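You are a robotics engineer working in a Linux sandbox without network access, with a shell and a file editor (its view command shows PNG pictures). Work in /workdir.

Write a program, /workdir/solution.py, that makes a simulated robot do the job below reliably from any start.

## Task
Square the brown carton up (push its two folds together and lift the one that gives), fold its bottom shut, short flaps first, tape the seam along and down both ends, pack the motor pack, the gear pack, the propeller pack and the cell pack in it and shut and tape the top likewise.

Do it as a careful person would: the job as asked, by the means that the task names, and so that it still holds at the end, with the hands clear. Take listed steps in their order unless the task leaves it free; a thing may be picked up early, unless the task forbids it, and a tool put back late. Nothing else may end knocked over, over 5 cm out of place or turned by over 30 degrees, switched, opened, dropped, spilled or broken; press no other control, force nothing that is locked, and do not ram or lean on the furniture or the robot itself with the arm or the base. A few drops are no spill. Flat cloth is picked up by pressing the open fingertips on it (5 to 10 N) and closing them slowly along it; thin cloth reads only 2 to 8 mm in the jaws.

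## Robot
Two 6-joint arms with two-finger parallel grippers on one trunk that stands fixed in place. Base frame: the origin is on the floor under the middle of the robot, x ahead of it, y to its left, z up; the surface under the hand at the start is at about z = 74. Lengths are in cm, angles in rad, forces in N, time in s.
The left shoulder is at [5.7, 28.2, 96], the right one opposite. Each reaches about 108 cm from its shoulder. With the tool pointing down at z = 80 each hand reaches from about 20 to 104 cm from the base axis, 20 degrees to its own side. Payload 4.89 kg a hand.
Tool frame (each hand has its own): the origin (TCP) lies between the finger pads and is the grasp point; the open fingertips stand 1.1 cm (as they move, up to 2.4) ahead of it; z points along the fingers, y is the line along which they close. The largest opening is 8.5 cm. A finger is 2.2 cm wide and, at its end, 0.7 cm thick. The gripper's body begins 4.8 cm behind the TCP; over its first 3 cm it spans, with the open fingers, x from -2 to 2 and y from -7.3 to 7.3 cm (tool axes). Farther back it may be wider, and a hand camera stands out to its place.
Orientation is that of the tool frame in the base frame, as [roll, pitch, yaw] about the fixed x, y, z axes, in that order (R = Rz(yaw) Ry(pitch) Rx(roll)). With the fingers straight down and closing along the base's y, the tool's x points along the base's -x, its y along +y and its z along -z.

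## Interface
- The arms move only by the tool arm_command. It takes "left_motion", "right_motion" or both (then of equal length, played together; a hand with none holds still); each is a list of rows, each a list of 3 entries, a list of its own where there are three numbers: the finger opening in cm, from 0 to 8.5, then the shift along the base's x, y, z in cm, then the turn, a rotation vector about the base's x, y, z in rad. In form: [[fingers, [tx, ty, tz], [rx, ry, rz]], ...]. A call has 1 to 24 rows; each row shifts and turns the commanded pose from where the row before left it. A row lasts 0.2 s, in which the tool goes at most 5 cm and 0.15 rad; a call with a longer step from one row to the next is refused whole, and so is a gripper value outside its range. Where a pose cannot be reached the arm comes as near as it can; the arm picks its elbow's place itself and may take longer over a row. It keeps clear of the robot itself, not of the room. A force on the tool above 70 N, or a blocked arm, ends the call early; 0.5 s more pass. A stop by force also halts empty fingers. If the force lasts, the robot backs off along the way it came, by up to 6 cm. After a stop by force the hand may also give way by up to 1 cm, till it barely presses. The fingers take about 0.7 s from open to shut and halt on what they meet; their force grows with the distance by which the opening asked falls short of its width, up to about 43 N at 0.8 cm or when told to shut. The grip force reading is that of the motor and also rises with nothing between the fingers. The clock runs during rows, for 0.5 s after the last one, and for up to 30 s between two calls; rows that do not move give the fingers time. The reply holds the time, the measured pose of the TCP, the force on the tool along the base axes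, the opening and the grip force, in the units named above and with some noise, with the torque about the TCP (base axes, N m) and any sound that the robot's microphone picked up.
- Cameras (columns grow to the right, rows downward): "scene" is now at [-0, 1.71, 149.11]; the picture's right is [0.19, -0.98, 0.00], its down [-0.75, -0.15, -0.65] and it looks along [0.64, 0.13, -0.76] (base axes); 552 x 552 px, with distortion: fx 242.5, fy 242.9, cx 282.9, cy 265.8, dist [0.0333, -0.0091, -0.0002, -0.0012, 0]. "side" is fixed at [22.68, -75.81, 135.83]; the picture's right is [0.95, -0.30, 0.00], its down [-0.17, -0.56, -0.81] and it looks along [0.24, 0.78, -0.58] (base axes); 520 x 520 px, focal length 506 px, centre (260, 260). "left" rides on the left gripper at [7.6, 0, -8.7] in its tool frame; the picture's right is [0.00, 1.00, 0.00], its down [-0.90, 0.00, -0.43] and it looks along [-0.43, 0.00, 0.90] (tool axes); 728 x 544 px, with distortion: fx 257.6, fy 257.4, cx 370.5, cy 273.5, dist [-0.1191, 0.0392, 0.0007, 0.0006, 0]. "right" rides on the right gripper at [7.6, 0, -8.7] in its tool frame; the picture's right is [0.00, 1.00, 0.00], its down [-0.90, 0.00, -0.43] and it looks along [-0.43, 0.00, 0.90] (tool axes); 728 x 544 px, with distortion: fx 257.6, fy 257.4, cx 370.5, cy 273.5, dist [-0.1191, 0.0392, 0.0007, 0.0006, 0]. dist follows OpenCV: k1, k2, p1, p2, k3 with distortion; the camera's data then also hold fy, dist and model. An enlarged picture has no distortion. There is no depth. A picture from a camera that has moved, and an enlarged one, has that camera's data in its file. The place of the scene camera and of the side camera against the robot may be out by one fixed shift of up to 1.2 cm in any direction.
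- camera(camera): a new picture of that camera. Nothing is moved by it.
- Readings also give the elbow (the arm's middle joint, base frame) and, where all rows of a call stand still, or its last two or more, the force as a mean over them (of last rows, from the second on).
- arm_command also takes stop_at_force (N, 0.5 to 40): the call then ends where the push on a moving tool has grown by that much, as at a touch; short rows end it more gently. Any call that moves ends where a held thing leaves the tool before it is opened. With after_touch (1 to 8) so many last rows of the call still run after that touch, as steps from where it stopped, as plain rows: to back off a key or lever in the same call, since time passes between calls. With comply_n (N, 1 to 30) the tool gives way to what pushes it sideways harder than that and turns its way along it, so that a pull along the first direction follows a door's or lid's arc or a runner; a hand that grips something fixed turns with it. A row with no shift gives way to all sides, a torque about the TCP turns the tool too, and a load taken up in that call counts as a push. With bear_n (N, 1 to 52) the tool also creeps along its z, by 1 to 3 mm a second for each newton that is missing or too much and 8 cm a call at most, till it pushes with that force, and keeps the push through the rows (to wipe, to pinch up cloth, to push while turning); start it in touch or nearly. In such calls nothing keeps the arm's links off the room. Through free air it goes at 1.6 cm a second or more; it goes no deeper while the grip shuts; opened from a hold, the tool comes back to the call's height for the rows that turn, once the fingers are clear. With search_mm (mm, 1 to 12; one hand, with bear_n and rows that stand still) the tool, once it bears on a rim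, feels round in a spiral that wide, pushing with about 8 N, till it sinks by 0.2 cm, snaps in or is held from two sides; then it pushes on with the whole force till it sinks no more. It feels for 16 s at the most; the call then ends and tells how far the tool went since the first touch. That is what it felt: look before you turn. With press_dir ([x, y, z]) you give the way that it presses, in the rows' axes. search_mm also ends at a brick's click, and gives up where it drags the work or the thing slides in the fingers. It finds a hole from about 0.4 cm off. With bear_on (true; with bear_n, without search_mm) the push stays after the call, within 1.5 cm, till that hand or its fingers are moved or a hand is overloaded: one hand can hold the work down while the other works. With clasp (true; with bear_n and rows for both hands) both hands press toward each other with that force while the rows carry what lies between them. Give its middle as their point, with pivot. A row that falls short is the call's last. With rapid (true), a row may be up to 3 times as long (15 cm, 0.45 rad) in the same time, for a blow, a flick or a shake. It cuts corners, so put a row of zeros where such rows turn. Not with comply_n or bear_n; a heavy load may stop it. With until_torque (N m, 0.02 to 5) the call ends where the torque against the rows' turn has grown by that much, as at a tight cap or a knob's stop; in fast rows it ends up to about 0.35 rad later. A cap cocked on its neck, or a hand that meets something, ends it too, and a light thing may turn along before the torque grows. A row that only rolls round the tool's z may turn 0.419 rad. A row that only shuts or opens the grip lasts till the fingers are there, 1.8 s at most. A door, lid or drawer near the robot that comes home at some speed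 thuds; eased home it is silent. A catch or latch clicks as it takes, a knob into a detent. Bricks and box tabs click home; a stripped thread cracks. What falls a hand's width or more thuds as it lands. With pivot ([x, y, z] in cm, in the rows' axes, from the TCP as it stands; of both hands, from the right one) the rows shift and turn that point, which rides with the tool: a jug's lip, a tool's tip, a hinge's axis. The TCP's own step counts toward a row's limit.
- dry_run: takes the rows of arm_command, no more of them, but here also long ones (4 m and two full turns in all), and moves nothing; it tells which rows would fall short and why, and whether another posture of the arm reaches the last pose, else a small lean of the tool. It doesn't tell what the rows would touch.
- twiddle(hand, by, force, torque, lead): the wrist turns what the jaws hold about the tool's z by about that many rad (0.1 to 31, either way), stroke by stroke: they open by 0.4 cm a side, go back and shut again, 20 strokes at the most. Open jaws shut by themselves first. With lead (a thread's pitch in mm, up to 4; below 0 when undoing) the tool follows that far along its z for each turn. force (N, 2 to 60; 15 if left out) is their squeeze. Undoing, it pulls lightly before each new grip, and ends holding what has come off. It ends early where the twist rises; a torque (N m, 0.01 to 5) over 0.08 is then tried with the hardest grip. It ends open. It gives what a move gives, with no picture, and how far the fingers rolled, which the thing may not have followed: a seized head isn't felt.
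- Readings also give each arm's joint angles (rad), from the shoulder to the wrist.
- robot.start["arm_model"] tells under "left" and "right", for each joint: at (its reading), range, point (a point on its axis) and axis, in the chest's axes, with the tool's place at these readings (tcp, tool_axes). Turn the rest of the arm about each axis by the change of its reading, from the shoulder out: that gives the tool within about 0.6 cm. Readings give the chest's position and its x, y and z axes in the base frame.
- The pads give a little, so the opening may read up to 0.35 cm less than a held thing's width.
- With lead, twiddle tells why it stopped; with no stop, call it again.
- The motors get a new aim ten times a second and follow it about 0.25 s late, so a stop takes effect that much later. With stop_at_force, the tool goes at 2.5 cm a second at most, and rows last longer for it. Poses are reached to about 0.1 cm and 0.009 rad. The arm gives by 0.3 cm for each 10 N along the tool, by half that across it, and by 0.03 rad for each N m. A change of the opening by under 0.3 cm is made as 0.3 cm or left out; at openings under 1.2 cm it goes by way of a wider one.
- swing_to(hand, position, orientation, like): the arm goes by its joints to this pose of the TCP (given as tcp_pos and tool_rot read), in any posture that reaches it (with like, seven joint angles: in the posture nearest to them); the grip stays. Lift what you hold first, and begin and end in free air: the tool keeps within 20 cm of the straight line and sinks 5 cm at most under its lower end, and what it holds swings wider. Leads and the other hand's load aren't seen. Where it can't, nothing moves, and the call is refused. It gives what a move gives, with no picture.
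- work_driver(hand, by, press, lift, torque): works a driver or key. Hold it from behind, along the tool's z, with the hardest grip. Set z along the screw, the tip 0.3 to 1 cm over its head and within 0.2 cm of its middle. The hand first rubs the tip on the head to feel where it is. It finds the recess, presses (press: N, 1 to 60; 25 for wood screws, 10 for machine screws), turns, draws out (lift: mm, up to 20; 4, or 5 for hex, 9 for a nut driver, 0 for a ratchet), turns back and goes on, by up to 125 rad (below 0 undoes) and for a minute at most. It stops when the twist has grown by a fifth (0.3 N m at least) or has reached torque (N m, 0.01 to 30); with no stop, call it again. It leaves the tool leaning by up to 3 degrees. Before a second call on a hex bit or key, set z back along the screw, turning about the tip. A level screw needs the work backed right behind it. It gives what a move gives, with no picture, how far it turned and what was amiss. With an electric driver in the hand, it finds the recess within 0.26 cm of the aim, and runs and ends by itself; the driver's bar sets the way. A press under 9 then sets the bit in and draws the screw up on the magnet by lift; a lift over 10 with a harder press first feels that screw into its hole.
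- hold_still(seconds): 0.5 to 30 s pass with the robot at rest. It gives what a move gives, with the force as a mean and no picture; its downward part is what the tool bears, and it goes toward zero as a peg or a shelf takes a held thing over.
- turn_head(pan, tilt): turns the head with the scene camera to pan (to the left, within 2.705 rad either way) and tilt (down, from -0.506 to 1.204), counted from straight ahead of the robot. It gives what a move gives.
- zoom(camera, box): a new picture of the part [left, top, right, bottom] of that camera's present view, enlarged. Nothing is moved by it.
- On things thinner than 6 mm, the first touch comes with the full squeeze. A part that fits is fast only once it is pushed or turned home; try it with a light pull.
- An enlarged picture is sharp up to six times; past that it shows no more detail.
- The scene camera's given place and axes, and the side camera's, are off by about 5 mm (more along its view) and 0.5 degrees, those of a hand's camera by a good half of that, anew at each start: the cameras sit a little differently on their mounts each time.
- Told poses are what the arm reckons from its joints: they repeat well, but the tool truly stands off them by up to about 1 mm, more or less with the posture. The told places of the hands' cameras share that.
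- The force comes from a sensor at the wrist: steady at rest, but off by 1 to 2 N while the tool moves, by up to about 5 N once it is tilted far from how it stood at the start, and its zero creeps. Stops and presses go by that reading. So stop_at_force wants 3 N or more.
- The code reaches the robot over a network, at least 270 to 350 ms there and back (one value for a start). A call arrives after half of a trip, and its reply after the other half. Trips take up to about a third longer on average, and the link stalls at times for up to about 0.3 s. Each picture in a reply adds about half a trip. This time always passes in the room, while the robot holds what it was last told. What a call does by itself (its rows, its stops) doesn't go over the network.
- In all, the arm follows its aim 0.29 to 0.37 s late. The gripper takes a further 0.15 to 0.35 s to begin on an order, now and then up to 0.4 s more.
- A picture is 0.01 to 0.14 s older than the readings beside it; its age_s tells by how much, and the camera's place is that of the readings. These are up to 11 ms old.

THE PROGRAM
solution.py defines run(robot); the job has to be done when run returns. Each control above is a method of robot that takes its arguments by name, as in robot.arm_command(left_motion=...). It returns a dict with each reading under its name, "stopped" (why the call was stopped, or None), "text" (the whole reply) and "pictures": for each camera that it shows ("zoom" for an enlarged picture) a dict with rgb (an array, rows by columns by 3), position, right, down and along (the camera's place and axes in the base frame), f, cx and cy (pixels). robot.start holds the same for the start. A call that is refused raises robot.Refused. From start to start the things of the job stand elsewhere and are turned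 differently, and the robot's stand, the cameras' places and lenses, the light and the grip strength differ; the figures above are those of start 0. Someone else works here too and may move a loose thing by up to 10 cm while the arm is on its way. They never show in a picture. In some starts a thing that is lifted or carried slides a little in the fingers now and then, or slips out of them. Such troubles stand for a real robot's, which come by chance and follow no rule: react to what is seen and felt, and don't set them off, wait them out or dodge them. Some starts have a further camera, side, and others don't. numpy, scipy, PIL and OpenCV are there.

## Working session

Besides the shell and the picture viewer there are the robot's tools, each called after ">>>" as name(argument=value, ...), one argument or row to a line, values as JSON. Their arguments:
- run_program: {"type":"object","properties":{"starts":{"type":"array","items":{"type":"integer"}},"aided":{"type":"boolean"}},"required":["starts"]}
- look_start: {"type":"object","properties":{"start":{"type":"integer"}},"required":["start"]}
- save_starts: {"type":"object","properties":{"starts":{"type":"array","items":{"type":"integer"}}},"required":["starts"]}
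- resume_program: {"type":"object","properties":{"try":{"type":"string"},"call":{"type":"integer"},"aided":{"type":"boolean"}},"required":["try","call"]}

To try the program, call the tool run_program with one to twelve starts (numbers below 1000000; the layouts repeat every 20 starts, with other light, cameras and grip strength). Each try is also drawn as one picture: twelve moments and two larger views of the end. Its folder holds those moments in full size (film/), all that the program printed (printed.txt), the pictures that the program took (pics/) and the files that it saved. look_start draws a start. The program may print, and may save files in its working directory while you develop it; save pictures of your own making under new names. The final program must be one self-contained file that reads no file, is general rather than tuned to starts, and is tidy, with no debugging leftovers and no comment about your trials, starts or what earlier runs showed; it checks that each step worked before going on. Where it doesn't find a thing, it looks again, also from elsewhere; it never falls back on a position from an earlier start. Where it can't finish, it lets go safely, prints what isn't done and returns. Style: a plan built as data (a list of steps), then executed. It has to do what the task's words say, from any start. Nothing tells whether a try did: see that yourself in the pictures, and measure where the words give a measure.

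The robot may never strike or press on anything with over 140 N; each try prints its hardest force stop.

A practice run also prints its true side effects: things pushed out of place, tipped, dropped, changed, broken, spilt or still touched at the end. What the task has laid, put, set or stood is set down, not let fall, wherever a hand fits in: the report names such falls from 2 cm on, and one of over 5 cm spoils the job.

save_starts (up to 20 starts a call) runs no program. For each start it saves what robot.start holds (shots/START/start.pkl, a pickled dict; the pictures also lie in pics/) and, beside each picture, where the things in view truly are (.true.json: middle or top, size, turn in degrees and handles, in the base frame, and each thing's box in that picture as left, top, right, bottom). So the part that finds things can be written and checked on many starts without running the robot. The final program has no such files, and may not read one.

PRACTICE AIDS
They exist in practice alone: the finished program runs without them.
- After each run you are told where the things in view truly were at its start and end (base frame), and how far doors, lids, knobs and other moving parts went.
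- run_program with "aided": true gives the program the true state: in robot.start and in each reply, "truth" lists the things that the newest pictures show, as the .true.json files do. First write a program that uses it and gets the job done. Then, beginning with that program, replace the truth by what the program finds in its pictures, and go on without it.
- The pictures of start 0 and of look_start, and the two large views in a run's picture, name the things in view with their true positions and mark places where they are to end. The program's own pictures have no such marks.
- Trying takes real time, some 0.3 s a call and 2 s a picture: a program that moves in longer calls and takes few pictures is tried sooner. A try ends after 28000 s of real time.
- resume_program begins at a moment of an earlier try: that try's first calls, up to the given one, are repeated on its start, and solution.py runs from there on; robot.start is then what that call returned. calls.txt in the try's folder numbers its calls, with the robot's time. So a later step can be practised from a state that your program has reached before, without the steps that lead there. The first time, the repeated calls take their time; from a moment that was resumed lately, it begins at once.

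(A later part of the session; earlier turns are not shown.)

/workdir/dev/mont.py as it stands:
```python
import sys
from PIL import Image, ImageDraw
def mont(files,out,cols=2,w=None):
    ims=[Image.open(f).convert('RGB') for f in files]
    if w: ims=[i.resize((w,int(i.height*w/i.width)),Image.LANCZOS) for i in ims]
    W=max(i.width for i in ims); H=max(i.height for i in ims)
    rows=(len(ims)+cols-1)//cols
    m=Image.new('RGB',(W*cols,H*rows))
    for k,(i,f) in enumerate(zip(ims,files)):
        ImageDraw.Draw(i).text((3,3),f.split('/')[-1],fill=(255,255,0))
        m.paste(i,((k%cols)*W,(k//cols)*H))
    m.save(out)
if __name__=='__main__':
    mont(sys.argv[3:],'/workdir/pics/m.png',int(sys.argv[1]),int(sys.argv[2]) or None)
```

View /workdir/pics/m.png

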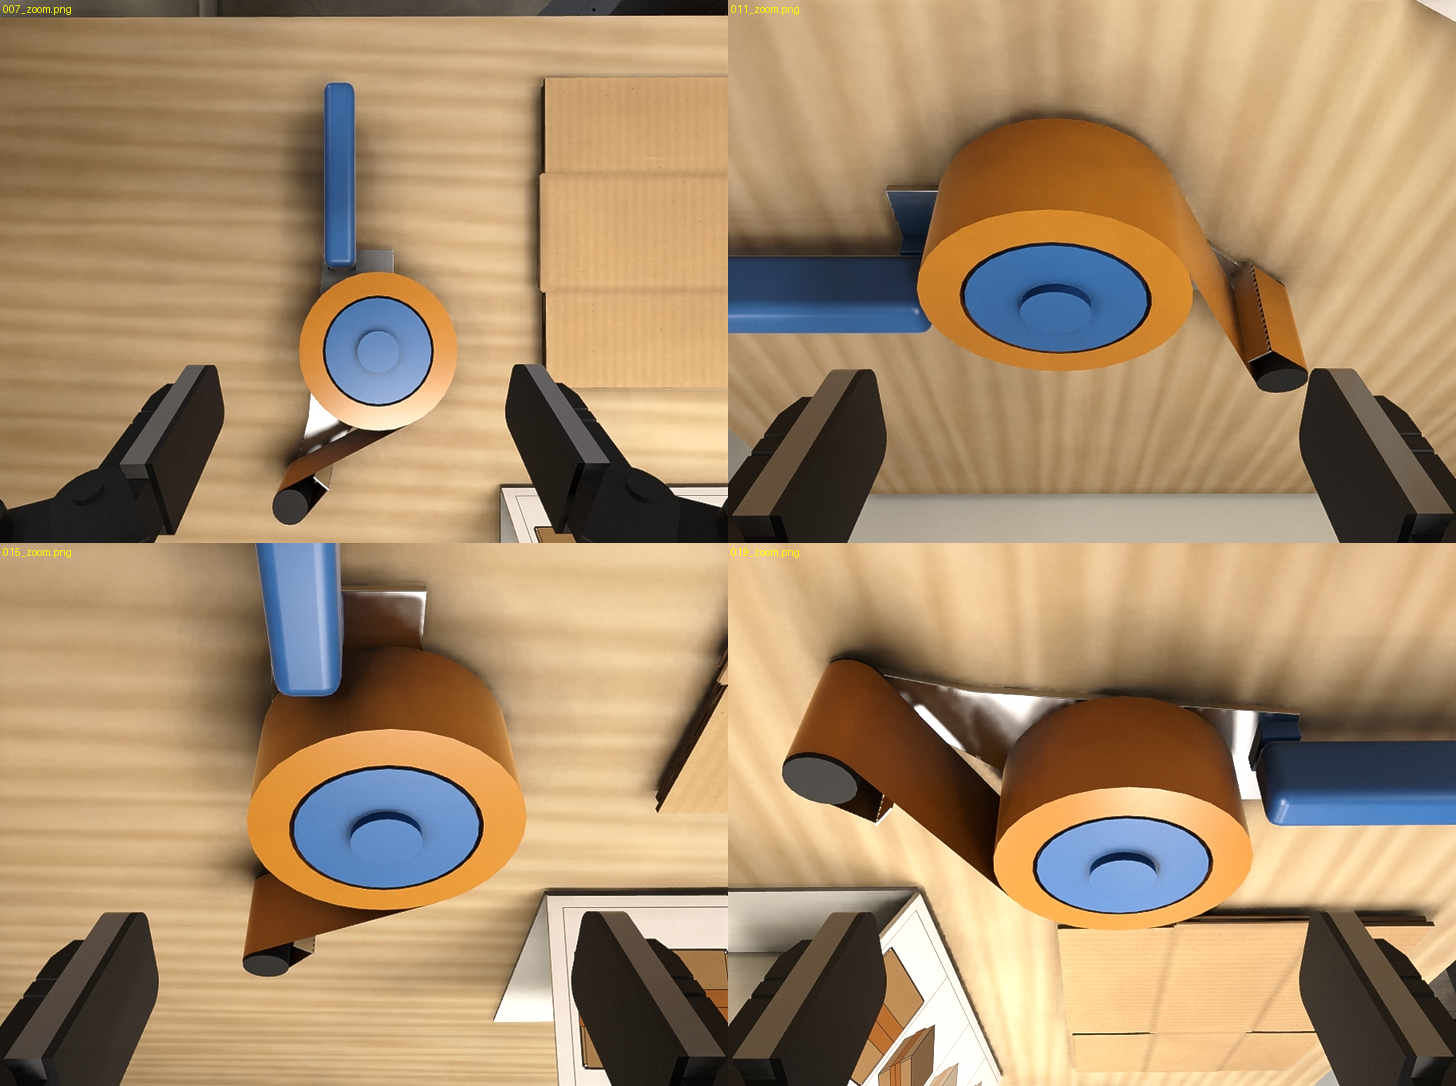

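View /workdir/runs/003_start17/pics/001_zoom.png

```text
The path /workdir/runs/003_start17/pics/001_zoom.png does not exist. Please provide a valid path.
```

View /workdir/runs/003_start17/pics/003_zoom.png

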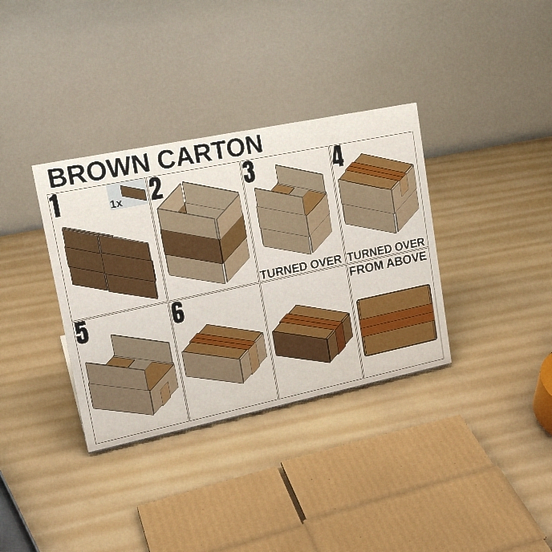

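```bash
cd /workdir/dev && cat > lib0.py <<'EOF'
import numpy as np, cv2
from scipy.spatial.transform import Rotation as Rot
from PIL import Image
np.set_printoptions(precision=2,suppress=True,linewidth=200)
H=('left','right')
def V(*a): return np.array(a,float)
X,Y,Z=np.eye(3)
def unit(v): v=np.asarray(v,float); return v/np.linalg.norm(v)
def rot(axis,deg): return Rot.from_rotvec(unit(axis)*np.radians(deg)).as_matrix()
def frame(z,y):
    z=unit(z); y=np.asarray(y,float); y=unit(y-z*(y@z)); return np.column_stack([np.cross(y,z),y,z])
def frame_zx(z,x):
    z=unit(z); x=np.asarray(x,float); x=unit(x-z*(x@z)); return np.column_stack([x,np.cross(z,x),z])
class Bot:
    def __init__(s,robot):
        s.r=robot; s.last=robot.start; s.grip={h:min(8.5,max(0,robot.start[h+'_gripper_width'])) for h in H}
        s.cmd={h:s.pose(h) for h in H}; s.T={}; s.quiet=False
        s.note(robot.start)
    def note(s,r):
        for t in r.get('truth',[]) or []: s.T[t['name'].replace('brown carton ','')]=t
    def pose(s,h):
        return np.array(s.last[h+'_tcp_pos']), Rot.from_euler('xyz',s.last[h+'_tool_rot']).as_matrix()
    def force(s,h): return np.array(s.last[h+'_wrist_force'])
    def sync(s,h=None):
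        for k in ([h] if h else H): s.cmd[k]=s.pose(k)
    def path(s,step=4.,turn=0.14,tag='',**kw):
        ways={h:kw.pop(h) for h in H if h in kw}
        n=max(len(w) for w in ways.values())
        rows={h:[] for h in ways}; cur={h:s.cmd[h] for h in ways}
        for i in range(n):
            seg={}
            m=1
            for h,w in ways.items():
                e=w[min(i,len(w)-1)]
                p=cur[h][0] if e[0] is None else np.asarray(e[0],float)
                R=cur[h][1] if len(e)<2 or e[1] is None else e[1]
                if len(e)>2 and e[2] is not None: s.grip[h]=e[2]
                d=p-cur[h][0]; rv=Rot.from_matrix(R@cur[h][1].T).as_rotvec()
                m=max(m,int(np.ceil(max(np.linalg.norm(d)/step,np.linalg.norm(rv)/turn)-1e-6)))
                seg[h]=(d,rv); cur[h]=(p,R)
            for h,(d,rv) in seg.items(): rows[h]+= [[float(s.grip[h]),[float(x) for x in d/m],[float(x) for x in rv/m]]]*m
        N=len(next(iter(rows.values())))
        stopped=None
        for i in range(0,N,24):
            s.last=s.r.arm_command(**{h+'_motion':rows[h][i:i+24] for h in rows},**kw)
            stopped=s.last['stopped']
            if stopped: break
        for h in ways:
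            s.cmd[h]=s.pose(h) if stopped or 'bear_n' in kw or 'comply_n' in kw else cur[h]
        if not s.quiet:
            out=f'{s.last["clock"]:.0f}s {tag}'
            for h in ways:
                q,Q=s.pose(h); e=np.linalg.norm(q-cur[h][0]); er=Rot.from_matrix(cur[h][1]@Q.T).magnitude()
                out+=f' {h[0].upper()}{q} F{s.force(h)} w{s.last[h+"_gripper_width"]:.1f}'+(f' ERR {q-cur[h][0]} {er:.2f}' if e>0.3 or er>0.03 else '')
            if stopped: out+=' STOP '+str(stopped)[:100]
            print(out)
        return stopped
    def go(s,h,p,R=None,grip=None,**kw): return s.path(**{h:[(p,R,grip)]},**kw)
    def by(s,h,d,**kw): return s.go(h,s.cmd[h][0]+np.asarray(d,float),**kw)
    def set_grip(s,h,w): return s.path(**{h:[(None,None,w)]},tag='grip')
    def snap(s,cam='side',at=None,size=60,show=True):
        if at is None: r=s.r.camera(camera=cam)
        else:
            c=s.r.start['pictures'][cam] if cam in s.r.start.get('pictures',{}) else SIDE
            d=np.asarray(at)-c['position']; zc=d@c['along']; u=c['cx']+c['f']*(d@c['right'])/zc; v=c['cy']+c['f']*(d@c['down'])/zc; k=c['f']*size/2/zc
            r=s.r.zoom(camera=cam,box=[int(max(0,u-k)),int(max(0,v-k)),int(min(519,u+k)),int(min(519,v+k))])
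        s.T={}; s.note(r)
        if show and s.T:
            c=s.T.get('brown carton')
            print('   T',(c['centre'],c['yaw'],c['tilt']) if c else None,{''.join(w[0] for w in k.split()):t['now'] for k,t in s.T.items() if 'now' in t})
        return r
CAM=V(7.6,0,-8.7); ALONG=V(-0.43,0,0.903)
def look_pose(target,dirn,dist,right):
    a=unit(dirn); r=np.asarray(right,float); r=unit(r-a*(r@a)); d=np.cross(a,r)
    M=np.column_stack([r,d,a]); Mt=np.column_stack([V(0,1,0),V(-0.903,0,-0.43),ALONG])
    R=M@Mt.T
    U,_,Vt=np.linalg.svd(R); R=U@Vt
    return np.asarray(target)-a*dist-R@CAM,R
EOF
cat > e2.py <<'EOF'
def run(robot):
    b=Bot(robot)
    C=V(50.5,-25,80)
    # left: camera to the left (outside), right: camera to the right
    RL=frame_zx(-Z,Y); RR=frame_zx(-Z,-Y)
    b.path(left=[(V(50.5,-5,95),RL,5)],right=[(V(50.5,-49,95),RR,5)])
    b.path(left=[(V(50.5,-6,79),)],right=[(V(50.5,-49,79),)])
    b.by('left',V(0,0,-5),stop_at_force=4,step=0.3)
    print(b.last['text'])
    b.by('left',V(0,0,0))
    b.by('left',V(0,0,-0.2))
    b.by('left',V(0,0,0))
    b.by('left',V(0,0,0))
    b.by('left',V(0,0,0.5))
    b.by('right',V(0,0,-5),stop_at_force=4,step=0.3)
    b.by('right',V(0,0,0.3))
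    b.snap('side',C)
    b.go('left',V(50.5,-8.3,b.cmd['left'][0][2]),step=0.5)
    b.by('right',V(0,5,0),stop_at_force=5,step=0.3)
    b.snap('side',C)
    for i in range(4):
        b.by('right',V(0,0.15,0.3),step=0.3)
        b.snap('side',C)
EOF
cat lib0.py e2.py > ../solution.py
```

```text
(no output)
```

>>> run_program(
  starts=[17],
  aided=true,
)

```text
start 17: the program ran to its end; ended at 32 s after 22 calls; force stops 0; side effects: kit carton is still touched; kit carton right is still touched; kit carton left is still touched; picture: runs/004_start17/film.png
truly, at the start (base frame, cm): brown carton middle [50.5, -20.0, 74.2], turned -90.0 degrees; motor pack middle [67.3, 20.5, 75.9], turned -78.0 degrees; brown carton inside top [46.5, -20.0, 81.8], turned -90.0 degrees; gear pack middle [58.5, 18.6, 75.7], turned -78.0 degrees; propeller pack middle [69.9, 8.8, 75.6], turned -78.0 degrees; cell pack middle [61.1, 6.9, 76.0], turned -78.0 degrees; packing tray middle [64.2, 13.7, 74.7], turned -168.0 degrees; brown carton back top flap middle [58.9, -35.0, 75.1], turned to 0.0 degrees (shut 90.0, open 0.0); carton leaflet middle [80.5, -27.5, 87.3], turned -90.0 degrees; brown carton back wall middle [50.5, -35.0, 75.1], turned to 178.0 degrees (shut 90.0, open 0.0); brown carton front top flap middle [58.9, -20.0, 74.2], turned to 0.0 degrees (shut 90.0, open 0.0); brown carton back bottom flap middle [42.1, -35.0, 75.1], turned to 0.0 degrees (shut 90.0, open 0.0); brown carton left top flap middle [58.5, -17.0, 74.8], turned to 0.0 degrees (shut 90.0, open 0.0); brown carton left wall middle [50.5, -17.0, 74.8], turned to 2.0 degrees (shut 90.0, open 0.0); blue tape gun middle [55.6, -59.4, 76.9], turned 0.0 degrees; brown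 carton front bottom flap middle [42.1, -20.0, 74.2], turned to 0.0 degrees (shut 90.0, open 0.0)
truly, at the end (base frame, cm): brown carton middle [50.5, -19.6, 74.5], turned -90.0 degrees; motor pack middle [67.3, 20.5, 75.9], turned -78.0 degrees; brown carton inside top [46.6, -19.3, 82.2], turned -90.0 degrees; gear pack middle [58.5, 18.6, 75.7], turned -78.0 degrees; propeller pack middle [69.9, 8.8, 75.6], turned -78.0 degrees; cell pack middle [61.1, 6.9, 76.0], turned -78.0 degrees; brown carton left wall middle [50.5, -16.6, 75.1], turned to 2.0 degrees (shut 90.0, open 0.0); brown carton right wall middle [50.6, -37.6, 75.4], turned to 2.0 degrees (shut 90.0, open 0.0); brown carton back wall middle [50.6, -34.6, 76.0], turned to 178.0 degrees (shut 90.0, open 0.0); brown carton left top flap middle [58.5, -16.6, 75.1], turned to 0.0 degrees (shut 90.0, open 0.0); brown carton left bottom flap middle [42.5, -16.6, 75.1], turned to 0.0 degrees (shut 90.0, open 0.0); brown carton right bottom flap middle [42.6, -37.6, 75.4], turned to -0.0 degrees (shut 90.0, open 0.0); brown carton right top flap middle [58.6, -37.6, 75.4], turned to -0.0 degrees (shut 90.0, open 0.0); brown carton back bottom flap middle [42.2, -34.6, 76.0], turned to 0.0 degrees (shut 90.0, open 0.0); brown carton front top flap middle [58.9, -19.6, 74.5], turned to 0.0 degrees (shut 90.0, open 0.0); brown carton front bottom flap middle [42.2, -19.6, 74.5], turned to 0.0 degrees (shut 90.0, open 0.0)
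truly, parts that move: brown carton back top flap turns from 90 (shut) to 0 (open) degrees: 0 at the start, 0 to 0 on the way, 0 at the end; brown carton back wall turns from 90 (shut) to 0 (open) degrees: 178 at the start, 178 to 178 on the way, 178 at the end; brown carton front top flap turns from 90 (shut) to 0 (open) degrees: 0 at the start, 0 to 0 on the way, 0 at the end; brown carton back bottom flap turns from 90 (shut) to 0 (open) degrees: 0 at the start, 0 to 0 on the way, 0 at the end; brown carton left top flap turns from 90 (shut) to 0 (open) degrees: 0 at the start, 0 to 0 on the way, 0 at the end; brown carton left wall turns from 90 (shut) to 0 (open) degrees: 2 at the start, 2 to 2 on the way, 2 at the end; brown carton front bottom flap turns from 90 (shut) to 0 (open) degrees: 0 at the start, 0 to 0 on the way, 0 at the end; brown carton left bottom flap turns from 90 (shut) to 0 (open) degrees: 0 at the start, 0 to 0 on the way, 0 at the end
[0.618, 0.691, 0.0, 1.691, 2.382, 1.573, -0.949]
left_elbow: [27.7, 25.8, 128.7]
right_tcp_pos: [50.49, -48.99, 79.05]
right_tool_rot: [-3.14, -0.002, -1.571]
right_wrist_force: [0.1, 0.1, 0.1]
right_wrist_torque: [-0.01, 0.02, 0.0]
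right_gripper_width: 5.05
right_gripper_force: 0.0
right_joint angles: [-0.457, 0.297, 0.0, 2.293, 2.592, 1.571, -2.028]
right_elbow: [17.51, -46.89, 136.61]
left joints allow a turn about the tool's z of: [2.094, -4.014]
chest position: [-0.01, -0.01, 96.01]
chest axes: [[1.0, 0.0, 0.0], [0.0, 1.0, 0.0], [0.0, 0.0, 1.0]]
head pan, tilt: [0.0, 1.019]
stopped in row 12 (left hand): the force on the tool changed by as much as was asked; the commanded pose now lies on the row's line, as far along as the tool got
10s  L[50.49 -5.96 76.09] F[0.5 0.6 0.9] w5.0
11s  L[50.5  -5.96 76.08] F[-0.4  1.6  5.2] w5.0
12s  L[50.5  -5.96 76.08] F[-0.4  1.   4.7] w5.0
13s  L[50.5  -5.96 76.08] F[-0.8  1.5  5. ] w5.0
14s  L[50.51 -5.98 76.37] F[0.4 0.8 0.2] w5.0
17s  R[ 50.5  -49.    76.12] F[ 0.4 -0.1  1. ] w5.0 ERR [0.   0.   2.12] 0.00 STOP stopped in row 12 (right hand): the force on the tool changed by as much as was asked; the commanded
18s  R[ 50.49 -49.    76.41] F[ 0.2 -0.2 -0.3] w5.0
   T ([50.5, -20.0, 74.2], -90.0, 0) {'lw': 2.0, 'ltf': 0.0, 'lbf': 0.0, 'bw': 178.0, 'bbf': 0.0, 'btf': 0.0, 'ftf': 0.0, 'fbf': 0.0}
21s  L[50.49 -8.34 76.41] F[-0.1  0.4  0.2] w5.0
24s  R[ 50.52 -46.4   76.41] F[ 0.2 -1.9 -0.4] w5.0 ERR [ 0.02 -2.4  -0.01] 0.00 STOP stopped in row 11 (right hand): the force on the tool changed by as much as was asked; the commanded
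   T ([50.5, -19.8, 74.2], -90.0, 0) {'lw': 2.0, 'bw': 178.0, 'ltf': 0.0, 'lbf': 0.0, 'bbf': 0.0, 'btf': 0.0, 'ftf': 0.0, 'fbf': 0.0}
26s  R[ 50.52 -46.38  76.68] F[ 0.4 -3.4 -0.7] w5.0
   T ([50.5, -19.8, 74.3], -90.0, 0) {'lw': 2.0, 'bw': 178.0, 'ltf': 0.0, 'lbf': 0.0, 'bbf': 0.0, 'btf': 0.0, 'ftf': 0.0, 'fbf': 0.0}
27s  R[ 50.49 -46.28  76.97] F[ 0.3 -4.8 -0.6] w5.0
   T ([50.5, -19.7, 74.3], -90.0, 1) {'lw': 2.0, 'bw': 178.0, 'ltf': 0.0, 'lbf': 0.0, 'bbf': 0.0, 'btf': 0.0, 'ftf': 0.0, 'fbf': 0.0}
29s  R[ 50.48 -46.21  77.29] F[ 0.3 -7.3 -0.4] w5.0
   T ([50.5, -19.6, 74.4], -90.0, 1) {'lw': 2.0, 'bw': 178.0, 'ltf': 0.0, 'lbf': 0.0, 'bbf': 0.0, 'ftf': 0.0, 'btf': 0.0, 'fbf': 0.0}
31s  R[ 50.55 -46.14  77.66] F[ 0.5 -8.3 -0.4] w5.0 ERR [ 0.03 -0.34  0.05] 0.01
   T ([50.5, -19.6, 74.5], -90.0, 2) {'lw': 2.0, 'bw': 178.0, 'ltf': 0.0, 'lbf': 0.0, 'bbf': 0.0, 'ftf': 0.0, 'fbf': 0.0, 'btf': 0.0}
```

```bash
cd /workdir/dev && sed -i "s/out+=' STOP '+str(stopped)\[:100\]/out+=' STOP '+str(stopped)[11:60]/" lib0.py && cat > e2.py <<'EOF'
def run(robot):
    b=Bot(robot)
    C=V(50.5,-25,80)
    RL=frame_zx(-Z,Y); RR=frame_zx(-Z,-Y)
    b.quiet=True
    b.path(left=[(V(50.5,-5,95),RL,5)],right=[(V(50.5,-49,95),RR,5)])
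    b.path(left=[(V(50.5,-6,76.3),)],right=[(V(50.5,-49,76.3),)])
    b.path(left=[(V(50.5,-8.3,76.3),)],right=[(V(50.5,-46.6,76.3),)],step=0.5)
    b.quiet=False
    for i in range(12):
        b.by('right',V(0,0.25,0.1),step=0.3)
        b.snap('side',C)
EOF
cat lib0.py e2.py > ../solution.py
```

```text
(no output)
```

>>> run_program(
  starts=[17],
  aided=true,
)

```text
start 17: the program ran to its end; ended at 26 s after 27 calls; force stops 0; side effects: kit carton is still touched; kit carton right is still touched; kit carton back is still touched; kit carton left is still touched; picture: runs/005_start17/film.png
truly, at the start (base frame, cm): brown carton middle [50.5, -20.0, 74.2], turned -90.0 degrees; motor pack middle [67.3, 20.5, 75.9], turned -78.0 degrees; brown carton inside top [46.5, -20.0, 81.8], turned -90.0 degrees; gear pack middle [58.5, 18.6, 75.7], turned -78.0 degrees; propeller pack middle [69.9, 8.8, 75.6], turned -78.0 degrees; cell pack middle [61.1, 6.9, 76.0], turned -78.0 degrees; packing tray middle [64.2, 13.7, 74.7], turned -168.0 degrees; brown carton back top flap middle [58.9, -35.0, 75.1], turned to 0.0 degrees (shut 90.0, open 0.0); carton leaflet middle [80.5, -27.5, 87.3], turned -90.0 degrees; brown carton back wall middle [50.5, -35.0, 75.1], turned to 178.0 degrees (shut 90.0, open 0.0); brown carton front top flap middle [58.9, -20.0, 74.2], turned to 0.0 degrees (shut 90.0, open 0.0); brown carton back bottom flap middle [42.1, -35.0, 75.1], turned to 0.0 degrees (shut 90.0, open 0.0); brown carton left top flap middle [58.5, -17.0, 74.8], turned to 0.0 degrees (shut 90.0, open 0.0); brown carton left wall middle [50.5, -17.0, 74.8], turned to 2.0 degrees (shut 90.0, open 0.0); blue tape gun middle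 [55.6, -59.4, 76.9], turned 0.0 degrees; brown carton front bottom flap middle [42.1, -20.0, 74.2], turned to 0.0 degrees (shut 90.0, open 0.0)
truly, at the end (base frame, cm): brown carton middle [50.6, -18.5, 74.2], turned -90.0 degrees; motor pack middle [67.3, 20.5, 75.9], turned -78.0 degrees; brown carton inside top [46.7, -18.5, 81.8], turned -90.0 degrees; gear pack middle [58.5, 18.6, 75.7], turned -78.0 degrees; propeller pack middle [69.9, 8.8, 75.6], turned -78.0 degrees; cell pack middle [61.1, 6.9, 76.0], turned -78.0 degrees; brown carton left wall middle [50.6, -15.4, 75.6], turned to 7.7 degrees (shut 90.0, open 0.0); brown carton right wall middle [50.7, -36.5, 75.2], turned to 7.7 degrees (shut 90.0, open 0.0); brown carton back wall middle [50.6, -33.4, 76.6], turned to 172.3 degrees (shut 90.0, open 0.0); brown carton left bottom flap middle [42.6, -15.5, 75.6], turned to 0.0 degrees (shut 90.0, open 0.0); brown carton left top flap middle [58.6, -15.4, 75.6], turned to 0.0 degrees (shut 90.0, open 0.0); brown carton right top flap middle [58.6, -36.5, 75.2], turned to -0.0 degrees (shut 90.0, open 0.0); brown carton right bottom flap middle [42.7, -36.5, 75.2], turned to -0.0 degrees (shut 90.0, open 0.0); brown carton back top flap middle [59.0, -33.4, 76.6], turned to 0.0 degrees (shut 90.0, open 0.0); brown carton back bottom flap middle [42.3, -33.4, 76.6], turned to 0.0 degrees (shut 90.0, open 0.0); brown carton front bottom flap middle [42.2, -18.6, 74.2], turned to 0.0 degrees (shut 90.0, open 0.0)
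truly, parts that move: brown carton back top flap turns from 90 (shut) to 0 (open) degrees: 0 at the start, 0 to 0 on the way, 0 at the end; brown carton back wall turns from 90 (shut) to 0 (open) degrees: 178 at the start, 172.3 to 178 on the way, 172.3 at the end; brown carton front top flap turns from 90 (shut) to 0 (open) degrees: 0 at the start, 0 to 0 on the way, 0 at the end; brown carton back bottom flap turns from 90 (shut) to 0 (open) degrees: 0 at the start, 0 to 0 on the way, 0 at the end; brown carton left top flap turns from 90 (shut) to 0 (open) degrees: 0 at the start, 0 to 0 on the way, 0 at the end; brown carton left wall turns from 90 (shut) to 0 (open) degrees: 2 at the start, 2 to 7.7 on the way, 7.7 at the end; brown carton front bottom flap turns from 90 (shut) to 0 (open) degrees: 0 at the start, 0 to 0 on the way, 0 at the end; brown carton left bottom flap turns from 90 (shut) to 0 (open) degrees: 0 at the start, 0 to 0 on the way, 0 at the end
'bw': 178.0, 'lbf': 0.0, 'ltf': 0.0, 'btf': 0.0, 'bbf': 0.0, 'fbf': 0.0, 'ftf': 0.0}
10s  R[ 50.56 -46.27  76.52] F[ 0.2 -6.4 -0.5] w5.0
   T ([50.5, -19.7, 74.2], -90.0, 0) {'lw': 2.0, 'bw': 178.0, 'lbf': 0.0, 'ltf': 0.0, 'btf': 0.0, 'bbf': 0.0, 'fbf': 0.0, 'ftf': 0.0}
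12s  R[ 50.55 -46.15  76.64] F[ 0.1 -9.6 -0.5] w5.0 ERR [ 0.05 -0.3   0.04] 0.01
   T ([50.5, -19.6, 74.2], -90.0, 0) {'lw': 2.0, 'bw': 178.0, 'lbf': 0.0, 'ltf': 0.0, 'btf': 0.0, 'bbf': 0.0, 'fbf': 0.0, 'ftf': 0.0}
13s  R[ 50.54 -46.04  76.72] F[  0.7 -13.5  -0.4] w5.0 ERR [ 0.04 -0.44  0.02] 0.01
   T ([50.5, -19.5, 74.3], -90.0, 1) {'lw': 2.0, 'bw': 178.0, 'lbf': 0.0, 'ltf': 0.0, 'btf': 0.0, 'bbf': 0.0, 'fbf': 0.0, 'ftf': 0.0}
15s  R[ 50.54 -45.88  76.89] F[  0.5 -18.   -0.3] w5.0 ERR [ 0.04 -0.53  0.09] 0.02
   T ([50.6, -19.3, 74.3], -90.0, 1) {'lw': 2.0, 'bw': 178.0, 'lbf': 0.0, 'ltf': 0.0, 'btf': 0.0, 'bbf': 0.0, 'fbf': 0.0, 'ftf': 0.0}
16s  R[ 50.61 -45.72  76.97] F[  0.  -22.1  -0.1] w5.0 ERR [ 0.11 -0.62  0.07] 0.02
   T ([50.6, -19.2, 74.3], -90.0, 1) {'lw': 2.0, 'bw': 178.0, 'lbf': 0.0, 'ltf': 0.0, 'btf': 0.0, 'bbf': 0.0, 'fbf': 0.0, 'ftf': 0.0}
18s  R[ 50.58 -45.59  77.11] F[  0.3 -26.1   0.7] w5.0 ERR [ 0.08 -0.74  0.11] 0.02
   T ([50.6, -19.1, 74.2], -90.0, 0) {'lw': 4.7, 'bw': 175.3, 'lbf': 0.0, 'ltf': 0.0, 'btf': 0.0, 'bbf': 0.0, 'fbf': 0.0, 'ftf': 0.0}
20s  R[ 50.55 -45.47  77.28] F[  0.4 -29.7   1.1] w5.0 ERR [ 0.05 -0.87  0.18] 0.03
   T ([50.6, -19.0, 74.2], -90.0, 0) {'lw': 5.3, 'bw': 174.7, 'lbf': 0.0, 'ltf': 0.0, 'btf': 0.0, 'bbf': 0.0, 'fbf': 0.0, 'ftf': 0.0}
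21s  R[ 50.61 -45.34  77.41] F[  0.3 -33.4   1.5] w5.0 ERR [ 0.11 -0.99  0.21] 0.03
   T ([50.6, -18.9, 74.2], -90.0, 0) {'lw': 5.9, 'bw': 174.1, 'lbf': 0.0, 'ltf': 0.0, 'rbf': -0.0, 'btf': 0.0, 'bbf': 0.0, 'fbf': 0.0, 'ftf': 0.0}
23s  R[ 50.64 -45.22  77.56] F[  0.2 -36.3   1.8] w5.0 ERR [ 0.14 -1.12  0.26] 0.03
   T ([50.6, -18.8, 74.2], -90.0, 0) {'lw': 6.4, 'bw': 173.6, 'lbf': 0.0, 'ltf': 0.0, 'rbf': -0.0, 'btf': 0.0, 'bbf': 0.0, 'fbf': 0.0, 'ftf': 0.0}
24s  R[ 50.67 -45.08  77.74] F[  0.1 -40.4   2.7] w5.0 ERR [ 0.17 -1.23  0.34] 0.04
   T ([50.6, -18.7, 74.2], -90.0, 0) {'lw': 7.2, 'bw': 172.8, 'lbf': 0.0, 'ltf': 0.0, 'rbf': -0.0, 'btf': 0.0, 'bbf': 0.0, 'fbf': 0.0, 'ftf': 0.0}
26s  R[ 50.67 -44.94  77.89] F[ -0.9 -44.1   3.4] w5.0 ERR [ 0.17 -1.34  0.39] 0.04
   T ([50.6, -18.5, 74.2], -90.0, 0) {'lw': 7.7, 'bw': 172.3, 'lbf': 0.0, 'ltf': 0.0, 'rbf': -0.0, 'btf': 0.0, 'bbf': 0.0, 'fbf': 0.0, 'ftf': 0.0}
```

```bash
cd /workdir/dev && cat > e2.py <<'EOF'
def run(robot):
    b=Bot(robot)
    C=V(50.5,-25,82)
    RL=frame_zx(-Z,Y); RR=frame_zx(-Z,-Y)
    b.quiet=True
    b.path(left=[(V(50.5,-5,95),RL,5)],right=[(V(50.5,-49,95),RR,5)])
    b.path(left=[(V(50.5,-6,76.3),)],right=[(V(50.5,-49,76.3),)])
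    b.path(left=[(V(50.5,-8.3,76.3),)],right=[(V(50.5,-46.6,76.3),)],step=0.5)
    b.quiet=False
    b.path(left=[(V(50.5,-9.1,76.3),)],right=[(V(50.5,-45.8,76.5),)],step=0.2)
    def arc(th,pre): 
        t=np.radians(th); return V(50.5,-31.6-15*np.cos(t)+pre,76.0+15*np.sin(t))
    for th,pre in [(6,.8),(10,.7),(15,.6),(20,.5),(30,.4),(45,.4),(60,.4)]:
        b.path(left=[(V(50.5,-8.3-pre,76.3),)],right=[(arc(th,pre),)],step=0.4)
        b.snap('side',C)
    RL2=rot(X,-35)@RL
    tip=V(50.5,-8.7-1.1,74.2)
    p=tip-RL2@V(-1.1,0,2.1)+V(0,0,1.3)
    b.go('left',p,RL2,step=0.5,turn=0.05)
    for th,pre in [(75,.4),(90,.4)]:
        b.path(right=[(arc(th,pre),)],step=0.4)
        b.snap('side',C)
    b.by('right',V(0,-6,0),step=0.5)
    b.snap('side',C)
    robot.hold_still(seconds=10)
    b.snap('side',C)
EOF
cat lib0.py e2.py > ../solution.py
```

```text
(no output)
```

>>> run_program(
  starts=[17],
  aided=true,
)

```text
start 17: the program ran to its end; ended at 52 s after 27 calls; force stops 0; side effects: kit carton right is still touched; kit carton left is still touched; picture: runs/006_start17/film.png
truly, at the start (base frame, cm): brown carton middle [50.5, -20.0, 74.2], turned -90.0 degrees; motor pack middle [67.3, 20.5, 75.9], turned -78.0 degrees; brown carton inside top [46.5, -20.0, 81.8], turned -90.0 degrees; gear pack middle [58.5, 18.6, 75.7], turned -78.0 degrees; propeller pack middle [69.9, 8.8, 75.6], turned -78.0 degrees; cell pack middle [61.1, 6.9, 76.0], turned -78.0 degrees; packing tray middle [64.2, 13.7, 74.7], turned -168.0 degrees; brown carton back top flap middle [58.9, -35.0, 75.1], turned to 0.0 degrees (shut 90.0, open 0.0); carton leaflet middle [80.5, -27.5, 87.3], turned -90.0 degrees; brown carton back wall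 middle [50.5, -35.0, 75.1], turned to 178.0 degrees (shut 90.0, open 0.0); brown carton front top flap middle [58.9, -20.0, 74.2], turned to 0.0 degrees (shut 90.0, open 0.0); brown carton back bottom flap middle [42.1, -35.0, 75.1], turned to 0.0 degrees (shut 90.0, open 0.0); brown carton left top flap middle [58.5, -17.0, 74.8], turned to 0.0 degrees (shut 90.0, open 0.0); brown carton left wall middle [50.5, -17.0, 74.8], turned to 2.0 degrees (shut 90.0, open 0.0); blue tape gun middle [55.6, -59.4, 76.9], turned 0.0 degrees; brown carton front bottom flap middle [42.1, -20.0, 74.2], turned to 0.0 degrees (shut 90.0, open 0.0)
truly, at the end (base frame, cm): brown carton middle [50.5, -20.5, 75.4], turned -90.0 degrees; motor pack middle [67.3, 20.5, 75.9], turned -78.0 degrees; brown carton inside top [46.6, -20.4, 83.1], turned -90.0 degrees; gear pack middle [58.5, 18.6, 75.7], turned -78.0 degrees; propeller pack middle [69.9, 8.8, 75.6], turned -78.0 degrees; cell pack middle [61.1, 6.9, 76.0], turned -78.0 degrees; brown carton left wall middle [50.5, -12.2, 82.6], turned to 70.5 degrees (shut 90.0, open 0.0); brown carton right wall middle [50.5, -33.5, 82.9], turned to 70.5 degrees (shut 90.0, open 0.0); brown carton left bottom flap middle [42.5, -12.2, 82.6], turned to 0.0 degrees (shut 90.0, open 0.0); brown carton left top flap middle [58.5, -12.2, 82.6], turned to 0.0 degrees (shut 90.0, open 0.0); brown carton right bottom flap middle [42.5, -33.6, 82.9], turned to -0.0 degrees (shut 90.0, open 0.0); brown carton right top flap middle [58.5, -33.5, 82.9], turned to -0.0 degrees (shut 90.0, open 0.0); brown carton back wall middle [50.5, -25.2, 90.0], turned to 109.5 degrees (shut 90.0, open 0.0); brown carton back bottom flap middle [42.2, -25.2,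 90.1], turned to 0.0 degrees (shut 90.0, open 0.0); brown carton back top flap middle [58.9, -25.2, 90.0], turned to 0.0 degrees (shut 90.0, open 0.0); brown carton front bottom flap middle [42.1, -20.5, 75.4], turned to 0.0 degrees (shut 90.0, open 0.0)
truly, parts that move: brown carton back top flap turns from 90 (shut) to 0 (open) degrees: 0 at the start, 0 to 0 on the way, 0 at the end; brown carton back wall turns from 90 (shut) to 0 (open) degrees: 178 at the start, 83.6 to 178 on the way, 109.5 at the end; brown carton front top flap turns from 90 (shut) to 0 (open) degrees: 0 at the start, 0 to 0 on the way, 0 at the end; brown carton back bottom flap turns from 90 (shut) to 0 (open) degrees: 0 at the start, 0 to 0 on the way, 0 at the end; brown carton left top flap turns from 90 (shut) to 0 (open) degrees: 0 at the start, 0 to 0 on the way, 0 at the end; brown carton left wall turns from 90 (shut) to 0 (open) degrees: 2 at the start, 2 to 96.4 on the way, 70.5 at the end; brown carton front bottom flap turns from 90 (shut) to 0 (open) degrees: 0 at the start, 0 to 0 on the way, 0 at the end; brown carton left bottom flap turns from 90 (shut) to 0 (open) degrees: 0 at the start, 0 to 0 on the way, 0 at the end
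 0.02 R[ 50.58 -46.21  78.82] F[  0.4 -17.3   1. ] w5.0 ERR [ 0.08 -0.54  0.22] 0.02
   T ([50.6, -19.9, 74.2], -90.0, 0) {'lw': 11.5, 'lbf': 0.0, 'ltf': 0.0, 'bw': 168.5, 'rbf': -0.0, 'bbf': 0.0, 'btf': 0.0, 'fbf': 0.0, 'ftf': 0.0}
15s  L[50.51 -8.38 76.35] F[ 0.4 18.2  3.1] w5.0 ERR [0.01 0.52 0.05] 0.01 R[ 50.6  -45.98  80.12] F[  0.3 -15.5   1.7] w5.0 ERR [ 0.1  -0.49  0.24] 0.02
   T ([50.6, -20.0, 74.2], -90.0, 0) {'lw': 16.7, 'lbf': 0.0, 'ltf': 0.0, 'bw': 163.3, 'rbf': -0.0, 'bbf': 0.0, 'btf': 0.0, 'fbf': 0.0, 'ftf': 0.0}
17s  L[50.5  -8.38 76.34] F[ 0.7 14.8  2.6] w5.0 ERR [0.   0.42 0.04] 0.01 R[ 50.57 -45.59  81.38] F[  0.2 -13.3   2.4] w5.0 ERR [ 0.07 -0.39  0.25] 0.01
   T ([50.6, -20.0, 74.2], -90.0, 0) {'lw': 21.7, 'rw': 21.7, 'lbf': 0.0, 'ltf': 0.0, 'bw': 158.3, 'rbf': -0.0, 'bbf': 0.0, 'btf': 0.0, 'fbf': 0.0, 'ftf': 0.0}
20s  L[50.51 -8.36 76.32] F[ 1.4 11.8  1.6] w5.0 ERR [0.01 0.34 0.02] 0.01 R[ 50.54 -44.51  83.75] F[ 0.5 -9.8  3.1] w5.0 ERR [ 0.04 -0.32  0.25] 0.01
   T ([50.6, -20.0, 74.2], -90.0, 0) {'lw': 31.9, 'rw': 31.9, 'lbf': 0.0, 'ltf': 0.0, 'bw': 148.2, 'rbf': -0.0, 'bbf': 0.0, 'btf': 0.0, 'fbf': 0.0, 'ftf': 0.0}
23s  L[50.45 -8.53 76.3 ] F[0.6 6.  0. ] w5.0 R[ 50.55 -41.92  86.72] F[-0.4 -5.3  2.4] w5.0
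   T ([50.5, -20.3, 74.2], -90.0, 0) {'lw': 49.3, 'rw': 49.3, 'lbf': 0.0, 'ltf': 0.0, 'bw': 130.7, 'rbf': -0.0, 'bbf': 0.0, 'btf': 0.0, 'fbf': 0.0, 'ftf': 0.0}
26s  L[50.44 -8.68 76.29] F[ 0.5  2.7 -0.9] w5.0 R[ 50.51 -38.69  89.1 ] F[-0.1 -2.3  0.4] w5.0
   T ([50.5, -20.6, 74.3], -90.0, 0) {'lw': 65.1, 'lbf': 0.0, 'ltf': 0.0, 'bw': 115.0, 'rbf': -0.0, 'bbf': 0.0, 'btf': 0.0, 'fbf': 0.0, 'ftf': 0.0}
30s  L[50.45 -7.67 76.62] F[-1.5  0.7 -2. ] w5.0
33s  R[ 50.54 -35.1   90.58] F[ 0.3 -2.   0.4] w5.0
   T ([50.5, -20.5, 74.9], -90.0, 2) {'lw': 81.4, 'rw': 81.4, 'lbf': 0.0, 'ltf': 0.0, 'rbf': -0.0, 'bw': 98.6, 'bbf': 0.0, 'btf': 0.0, 'fbf': 0.0, 'ftf': 0.0}
37s  R[ 50.5  -31.25  91.03] F[ 0.3 -2.   0.7] w5.0
   T ([50.5, -20.5, 75.1], -90.0, 1) {'lw': 96.4, 'rw': 96.4, 'lbf': 0.0, 'ltf': 0.0, 'rbf': -0.0, 'bw': 83.6, 'bbf': 0.0, 'btf': 0.0, 'fbf': 0.0, 'ftf': 0.0}
40s  R[ 50.52 -37.18  90.99] F[ 0.  -0.5  0.1] w5.0
   T ([50.5, -20.5, 75.4], -90.0, 1) {'lw': 70.5, 'rw': 70.5, 'lbf': 0.0, 'ltf': 0.0, 'rbf': -0.0, 'bw': 109.5, 'bbf': 0.0, 'btf': 0.0, 'fbf': 0.0, 'ftf': 0.0}
   T ([50.5, -20.5, 75.4], -90.0, 1) {'lw': 70.5, 'rw': 70.5, 'lbf': 0.0, 'ltf': 0.0, 'rbf': -0.0, 'bw': 109.5, 'bbf': 0.0, 'btf': 0.0, 'fbf': 0.0, 'ftf': 0.0}
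```

```bash
cd /workdir; python3 dev/mont.py 3 440 $(ls runs/006_start17/pics/*zoom.png | tail -6)
```

```text
(no output)
```

View /workdir/pics/m.png

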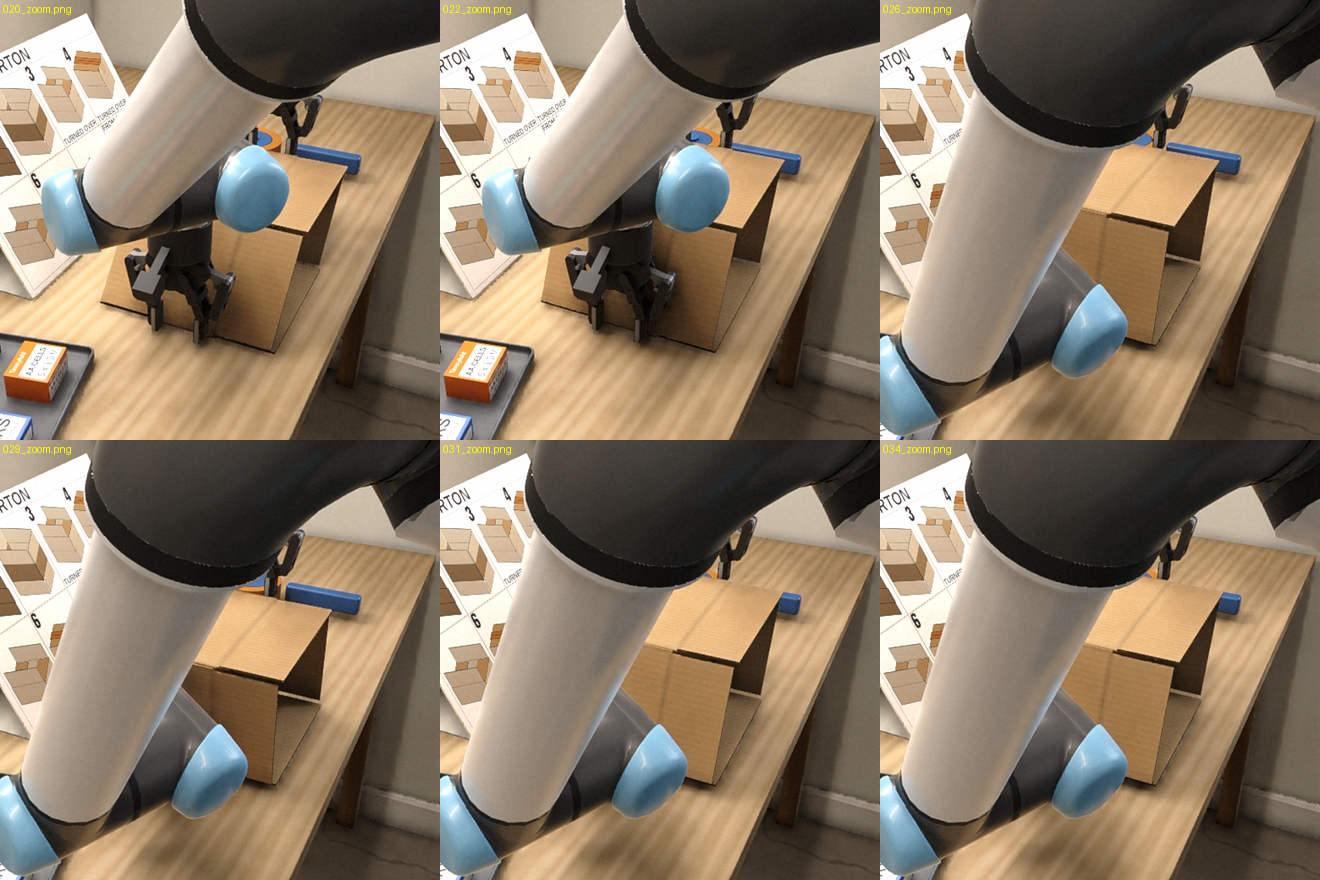

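```bash
cd /workdir; cat > dev/cam.py <<'EOF'
import json,numpy as np,cv2
def load(f):
    c=json.load(open(f[:-4]+'.json')); c['rgb']=cv2.imread(f)[:,:,::-1].copy()
    for k in('position','right','down','along'): c[k]=np.array(c[k],float)
    return c
def proj(c,P):
    P=np.atleast_2d(P)-c['position']; z=P@c['along']; x=P@c['right']/z; y=P@c['down']/z
    if c.get('dist'):
        k1,k2,p1,p2,k3=c['dist']; r2=x*x+y*y; g=1+k1*r2+k2*r2**2+k3*r2**3
        x,y=x*g+2*p1*x*y+p2*(r2+2*x*x),y*g+p1*(r2+2*y*y)+2*p2*x*y
    return np.stack([c['cx']+c['f']*x,c['cy']+c.get('fy',c['f'])*y],-1)
def ray(c,u,v):
    if c.get('dist'):
        K=np.array([[c['f'],0,c['cx']],[0,c.get('fy',c['f']),c['cy']],[0,0,1]])
        x,y=cv2.undistortPoints(np.array([[[u,v]]],float),K,np.array(c['dist'],float))[0,0]
    else: x,y=(u-c['cx'])/c['f'],(v-c['cy'])/c.get('fy',c['f'])
    d=c['along']+x*c['right']+y*c['down']; return d/np.linalg.norm(d)
def onz(c,u,v,z):
    d=ray(c,u,v); return c['position']+d*(z-c['position'][2])/d[2]
def tri(obs):
    A=np.zeros((3,3));b=np.zeros(3)
    for c,u,v in obs:
        d=ray(c,u,v); M=np.eye(3)-np.outer(d,d); A+=M; b+=M@c['position']
    p=np.linalg.solve(A,b); return p,[float(np.linalg.norm(proj(c,p)[0]-(u,v)).round(1)) for c,u,v in obs]
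EOF
cd dev; python3 -c "
from cam import *
np.set_printoptions(precision=2,suppress=True)
D='/workdir/runs/003_start17/pics/'
a,b,c,d=[load(D+f'{n:03d}_zoom.png') for n in (7,11,15,19)]
print('hub',tri([(a,378,351),(b,1055-728,312),(c,387,843-543),(d,1123-728,878-543)]))
print('roller',tri([(a,290,507),(b,1281-728,378),(c,266,966-543),(d,820-728,780-543)]))
print('blade',tri([(a,328,488),(b,1269-728,351),(d,877-728,822-543)]))
for n,u,v in [('rollL',300,351),('rollR',457,351),('rollB',378,430),('rollT',378,272)]: print(n,onz(a,u,v,79.3))
for n,u,v in [('rl',272,507),('rr',308,507),('blade0',315,478)]: print(n,onz(a,u,v,79.3))
for n,u,v in [('h1',325,84),('h2',353,84),('h3',326,266),('h4',356,266)]: print(n,onz(a,u,v,78.2))
for n,u,v in [('p1',394,250),('p2',321,275),('p3',298,460)]: print(n,onz(a,u,v,74.3))
"
cd ..; python3 -c "
from PIL import Image
a=Image.open('runs/003_start17/pics/007_zoom.png').crop((250,390,430,540)).resize((720,600),Image.LANCZOS)
b=Image.open('runs/003_start17/pics/011_zoom.png').crop((440,230,620,410)).resize((600,600),Image.LANCZOS)
m=Image.new('RGB',(1320,600)); m.paste(a,(0,0)); m.paste(b,(720,0)); m.save('pics/m.png')"
```

```text
hub (array([ 59.26, -58.52,  79.9 ]), [0.7, 2.2, 0.8, 0.8])
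roller (array([ 69.85, -64.55,  79.66]), [1.1, 3.2, 1.4, 0.7])
blade (array([ 68.64, -62.  ,  79.56]), [0.7, 1.5, 0.9])
rollL [ 59.37 -63.92  79.3 ]
rollR [ 59.37 -53.1   79.3 ]
rollB [ 64.81 -58.55  79.3 ]
rollT [ 53.92 -58.54  79.3 ]
rl [ 70.11 -65.86  79.3 ]
rr [ 70.11 -63.38  79.3 ]
blade0 [ 68.12 -62.89  79.3 ]
h1 [ 40.34 -62.3   78.2 ]
h2 [ 40.34 -60.29  78.2 ]
h3 [ 53.42 -62.24  78.2 ]
h4 [ 53.42 -60.08  78.2 ]
p1 [ 51.82 -57.09  74.3 ]
p2 [ 53.85 -63.04  74.3 ]
p3 [ 68.9  -64.92  74.3 ]
```

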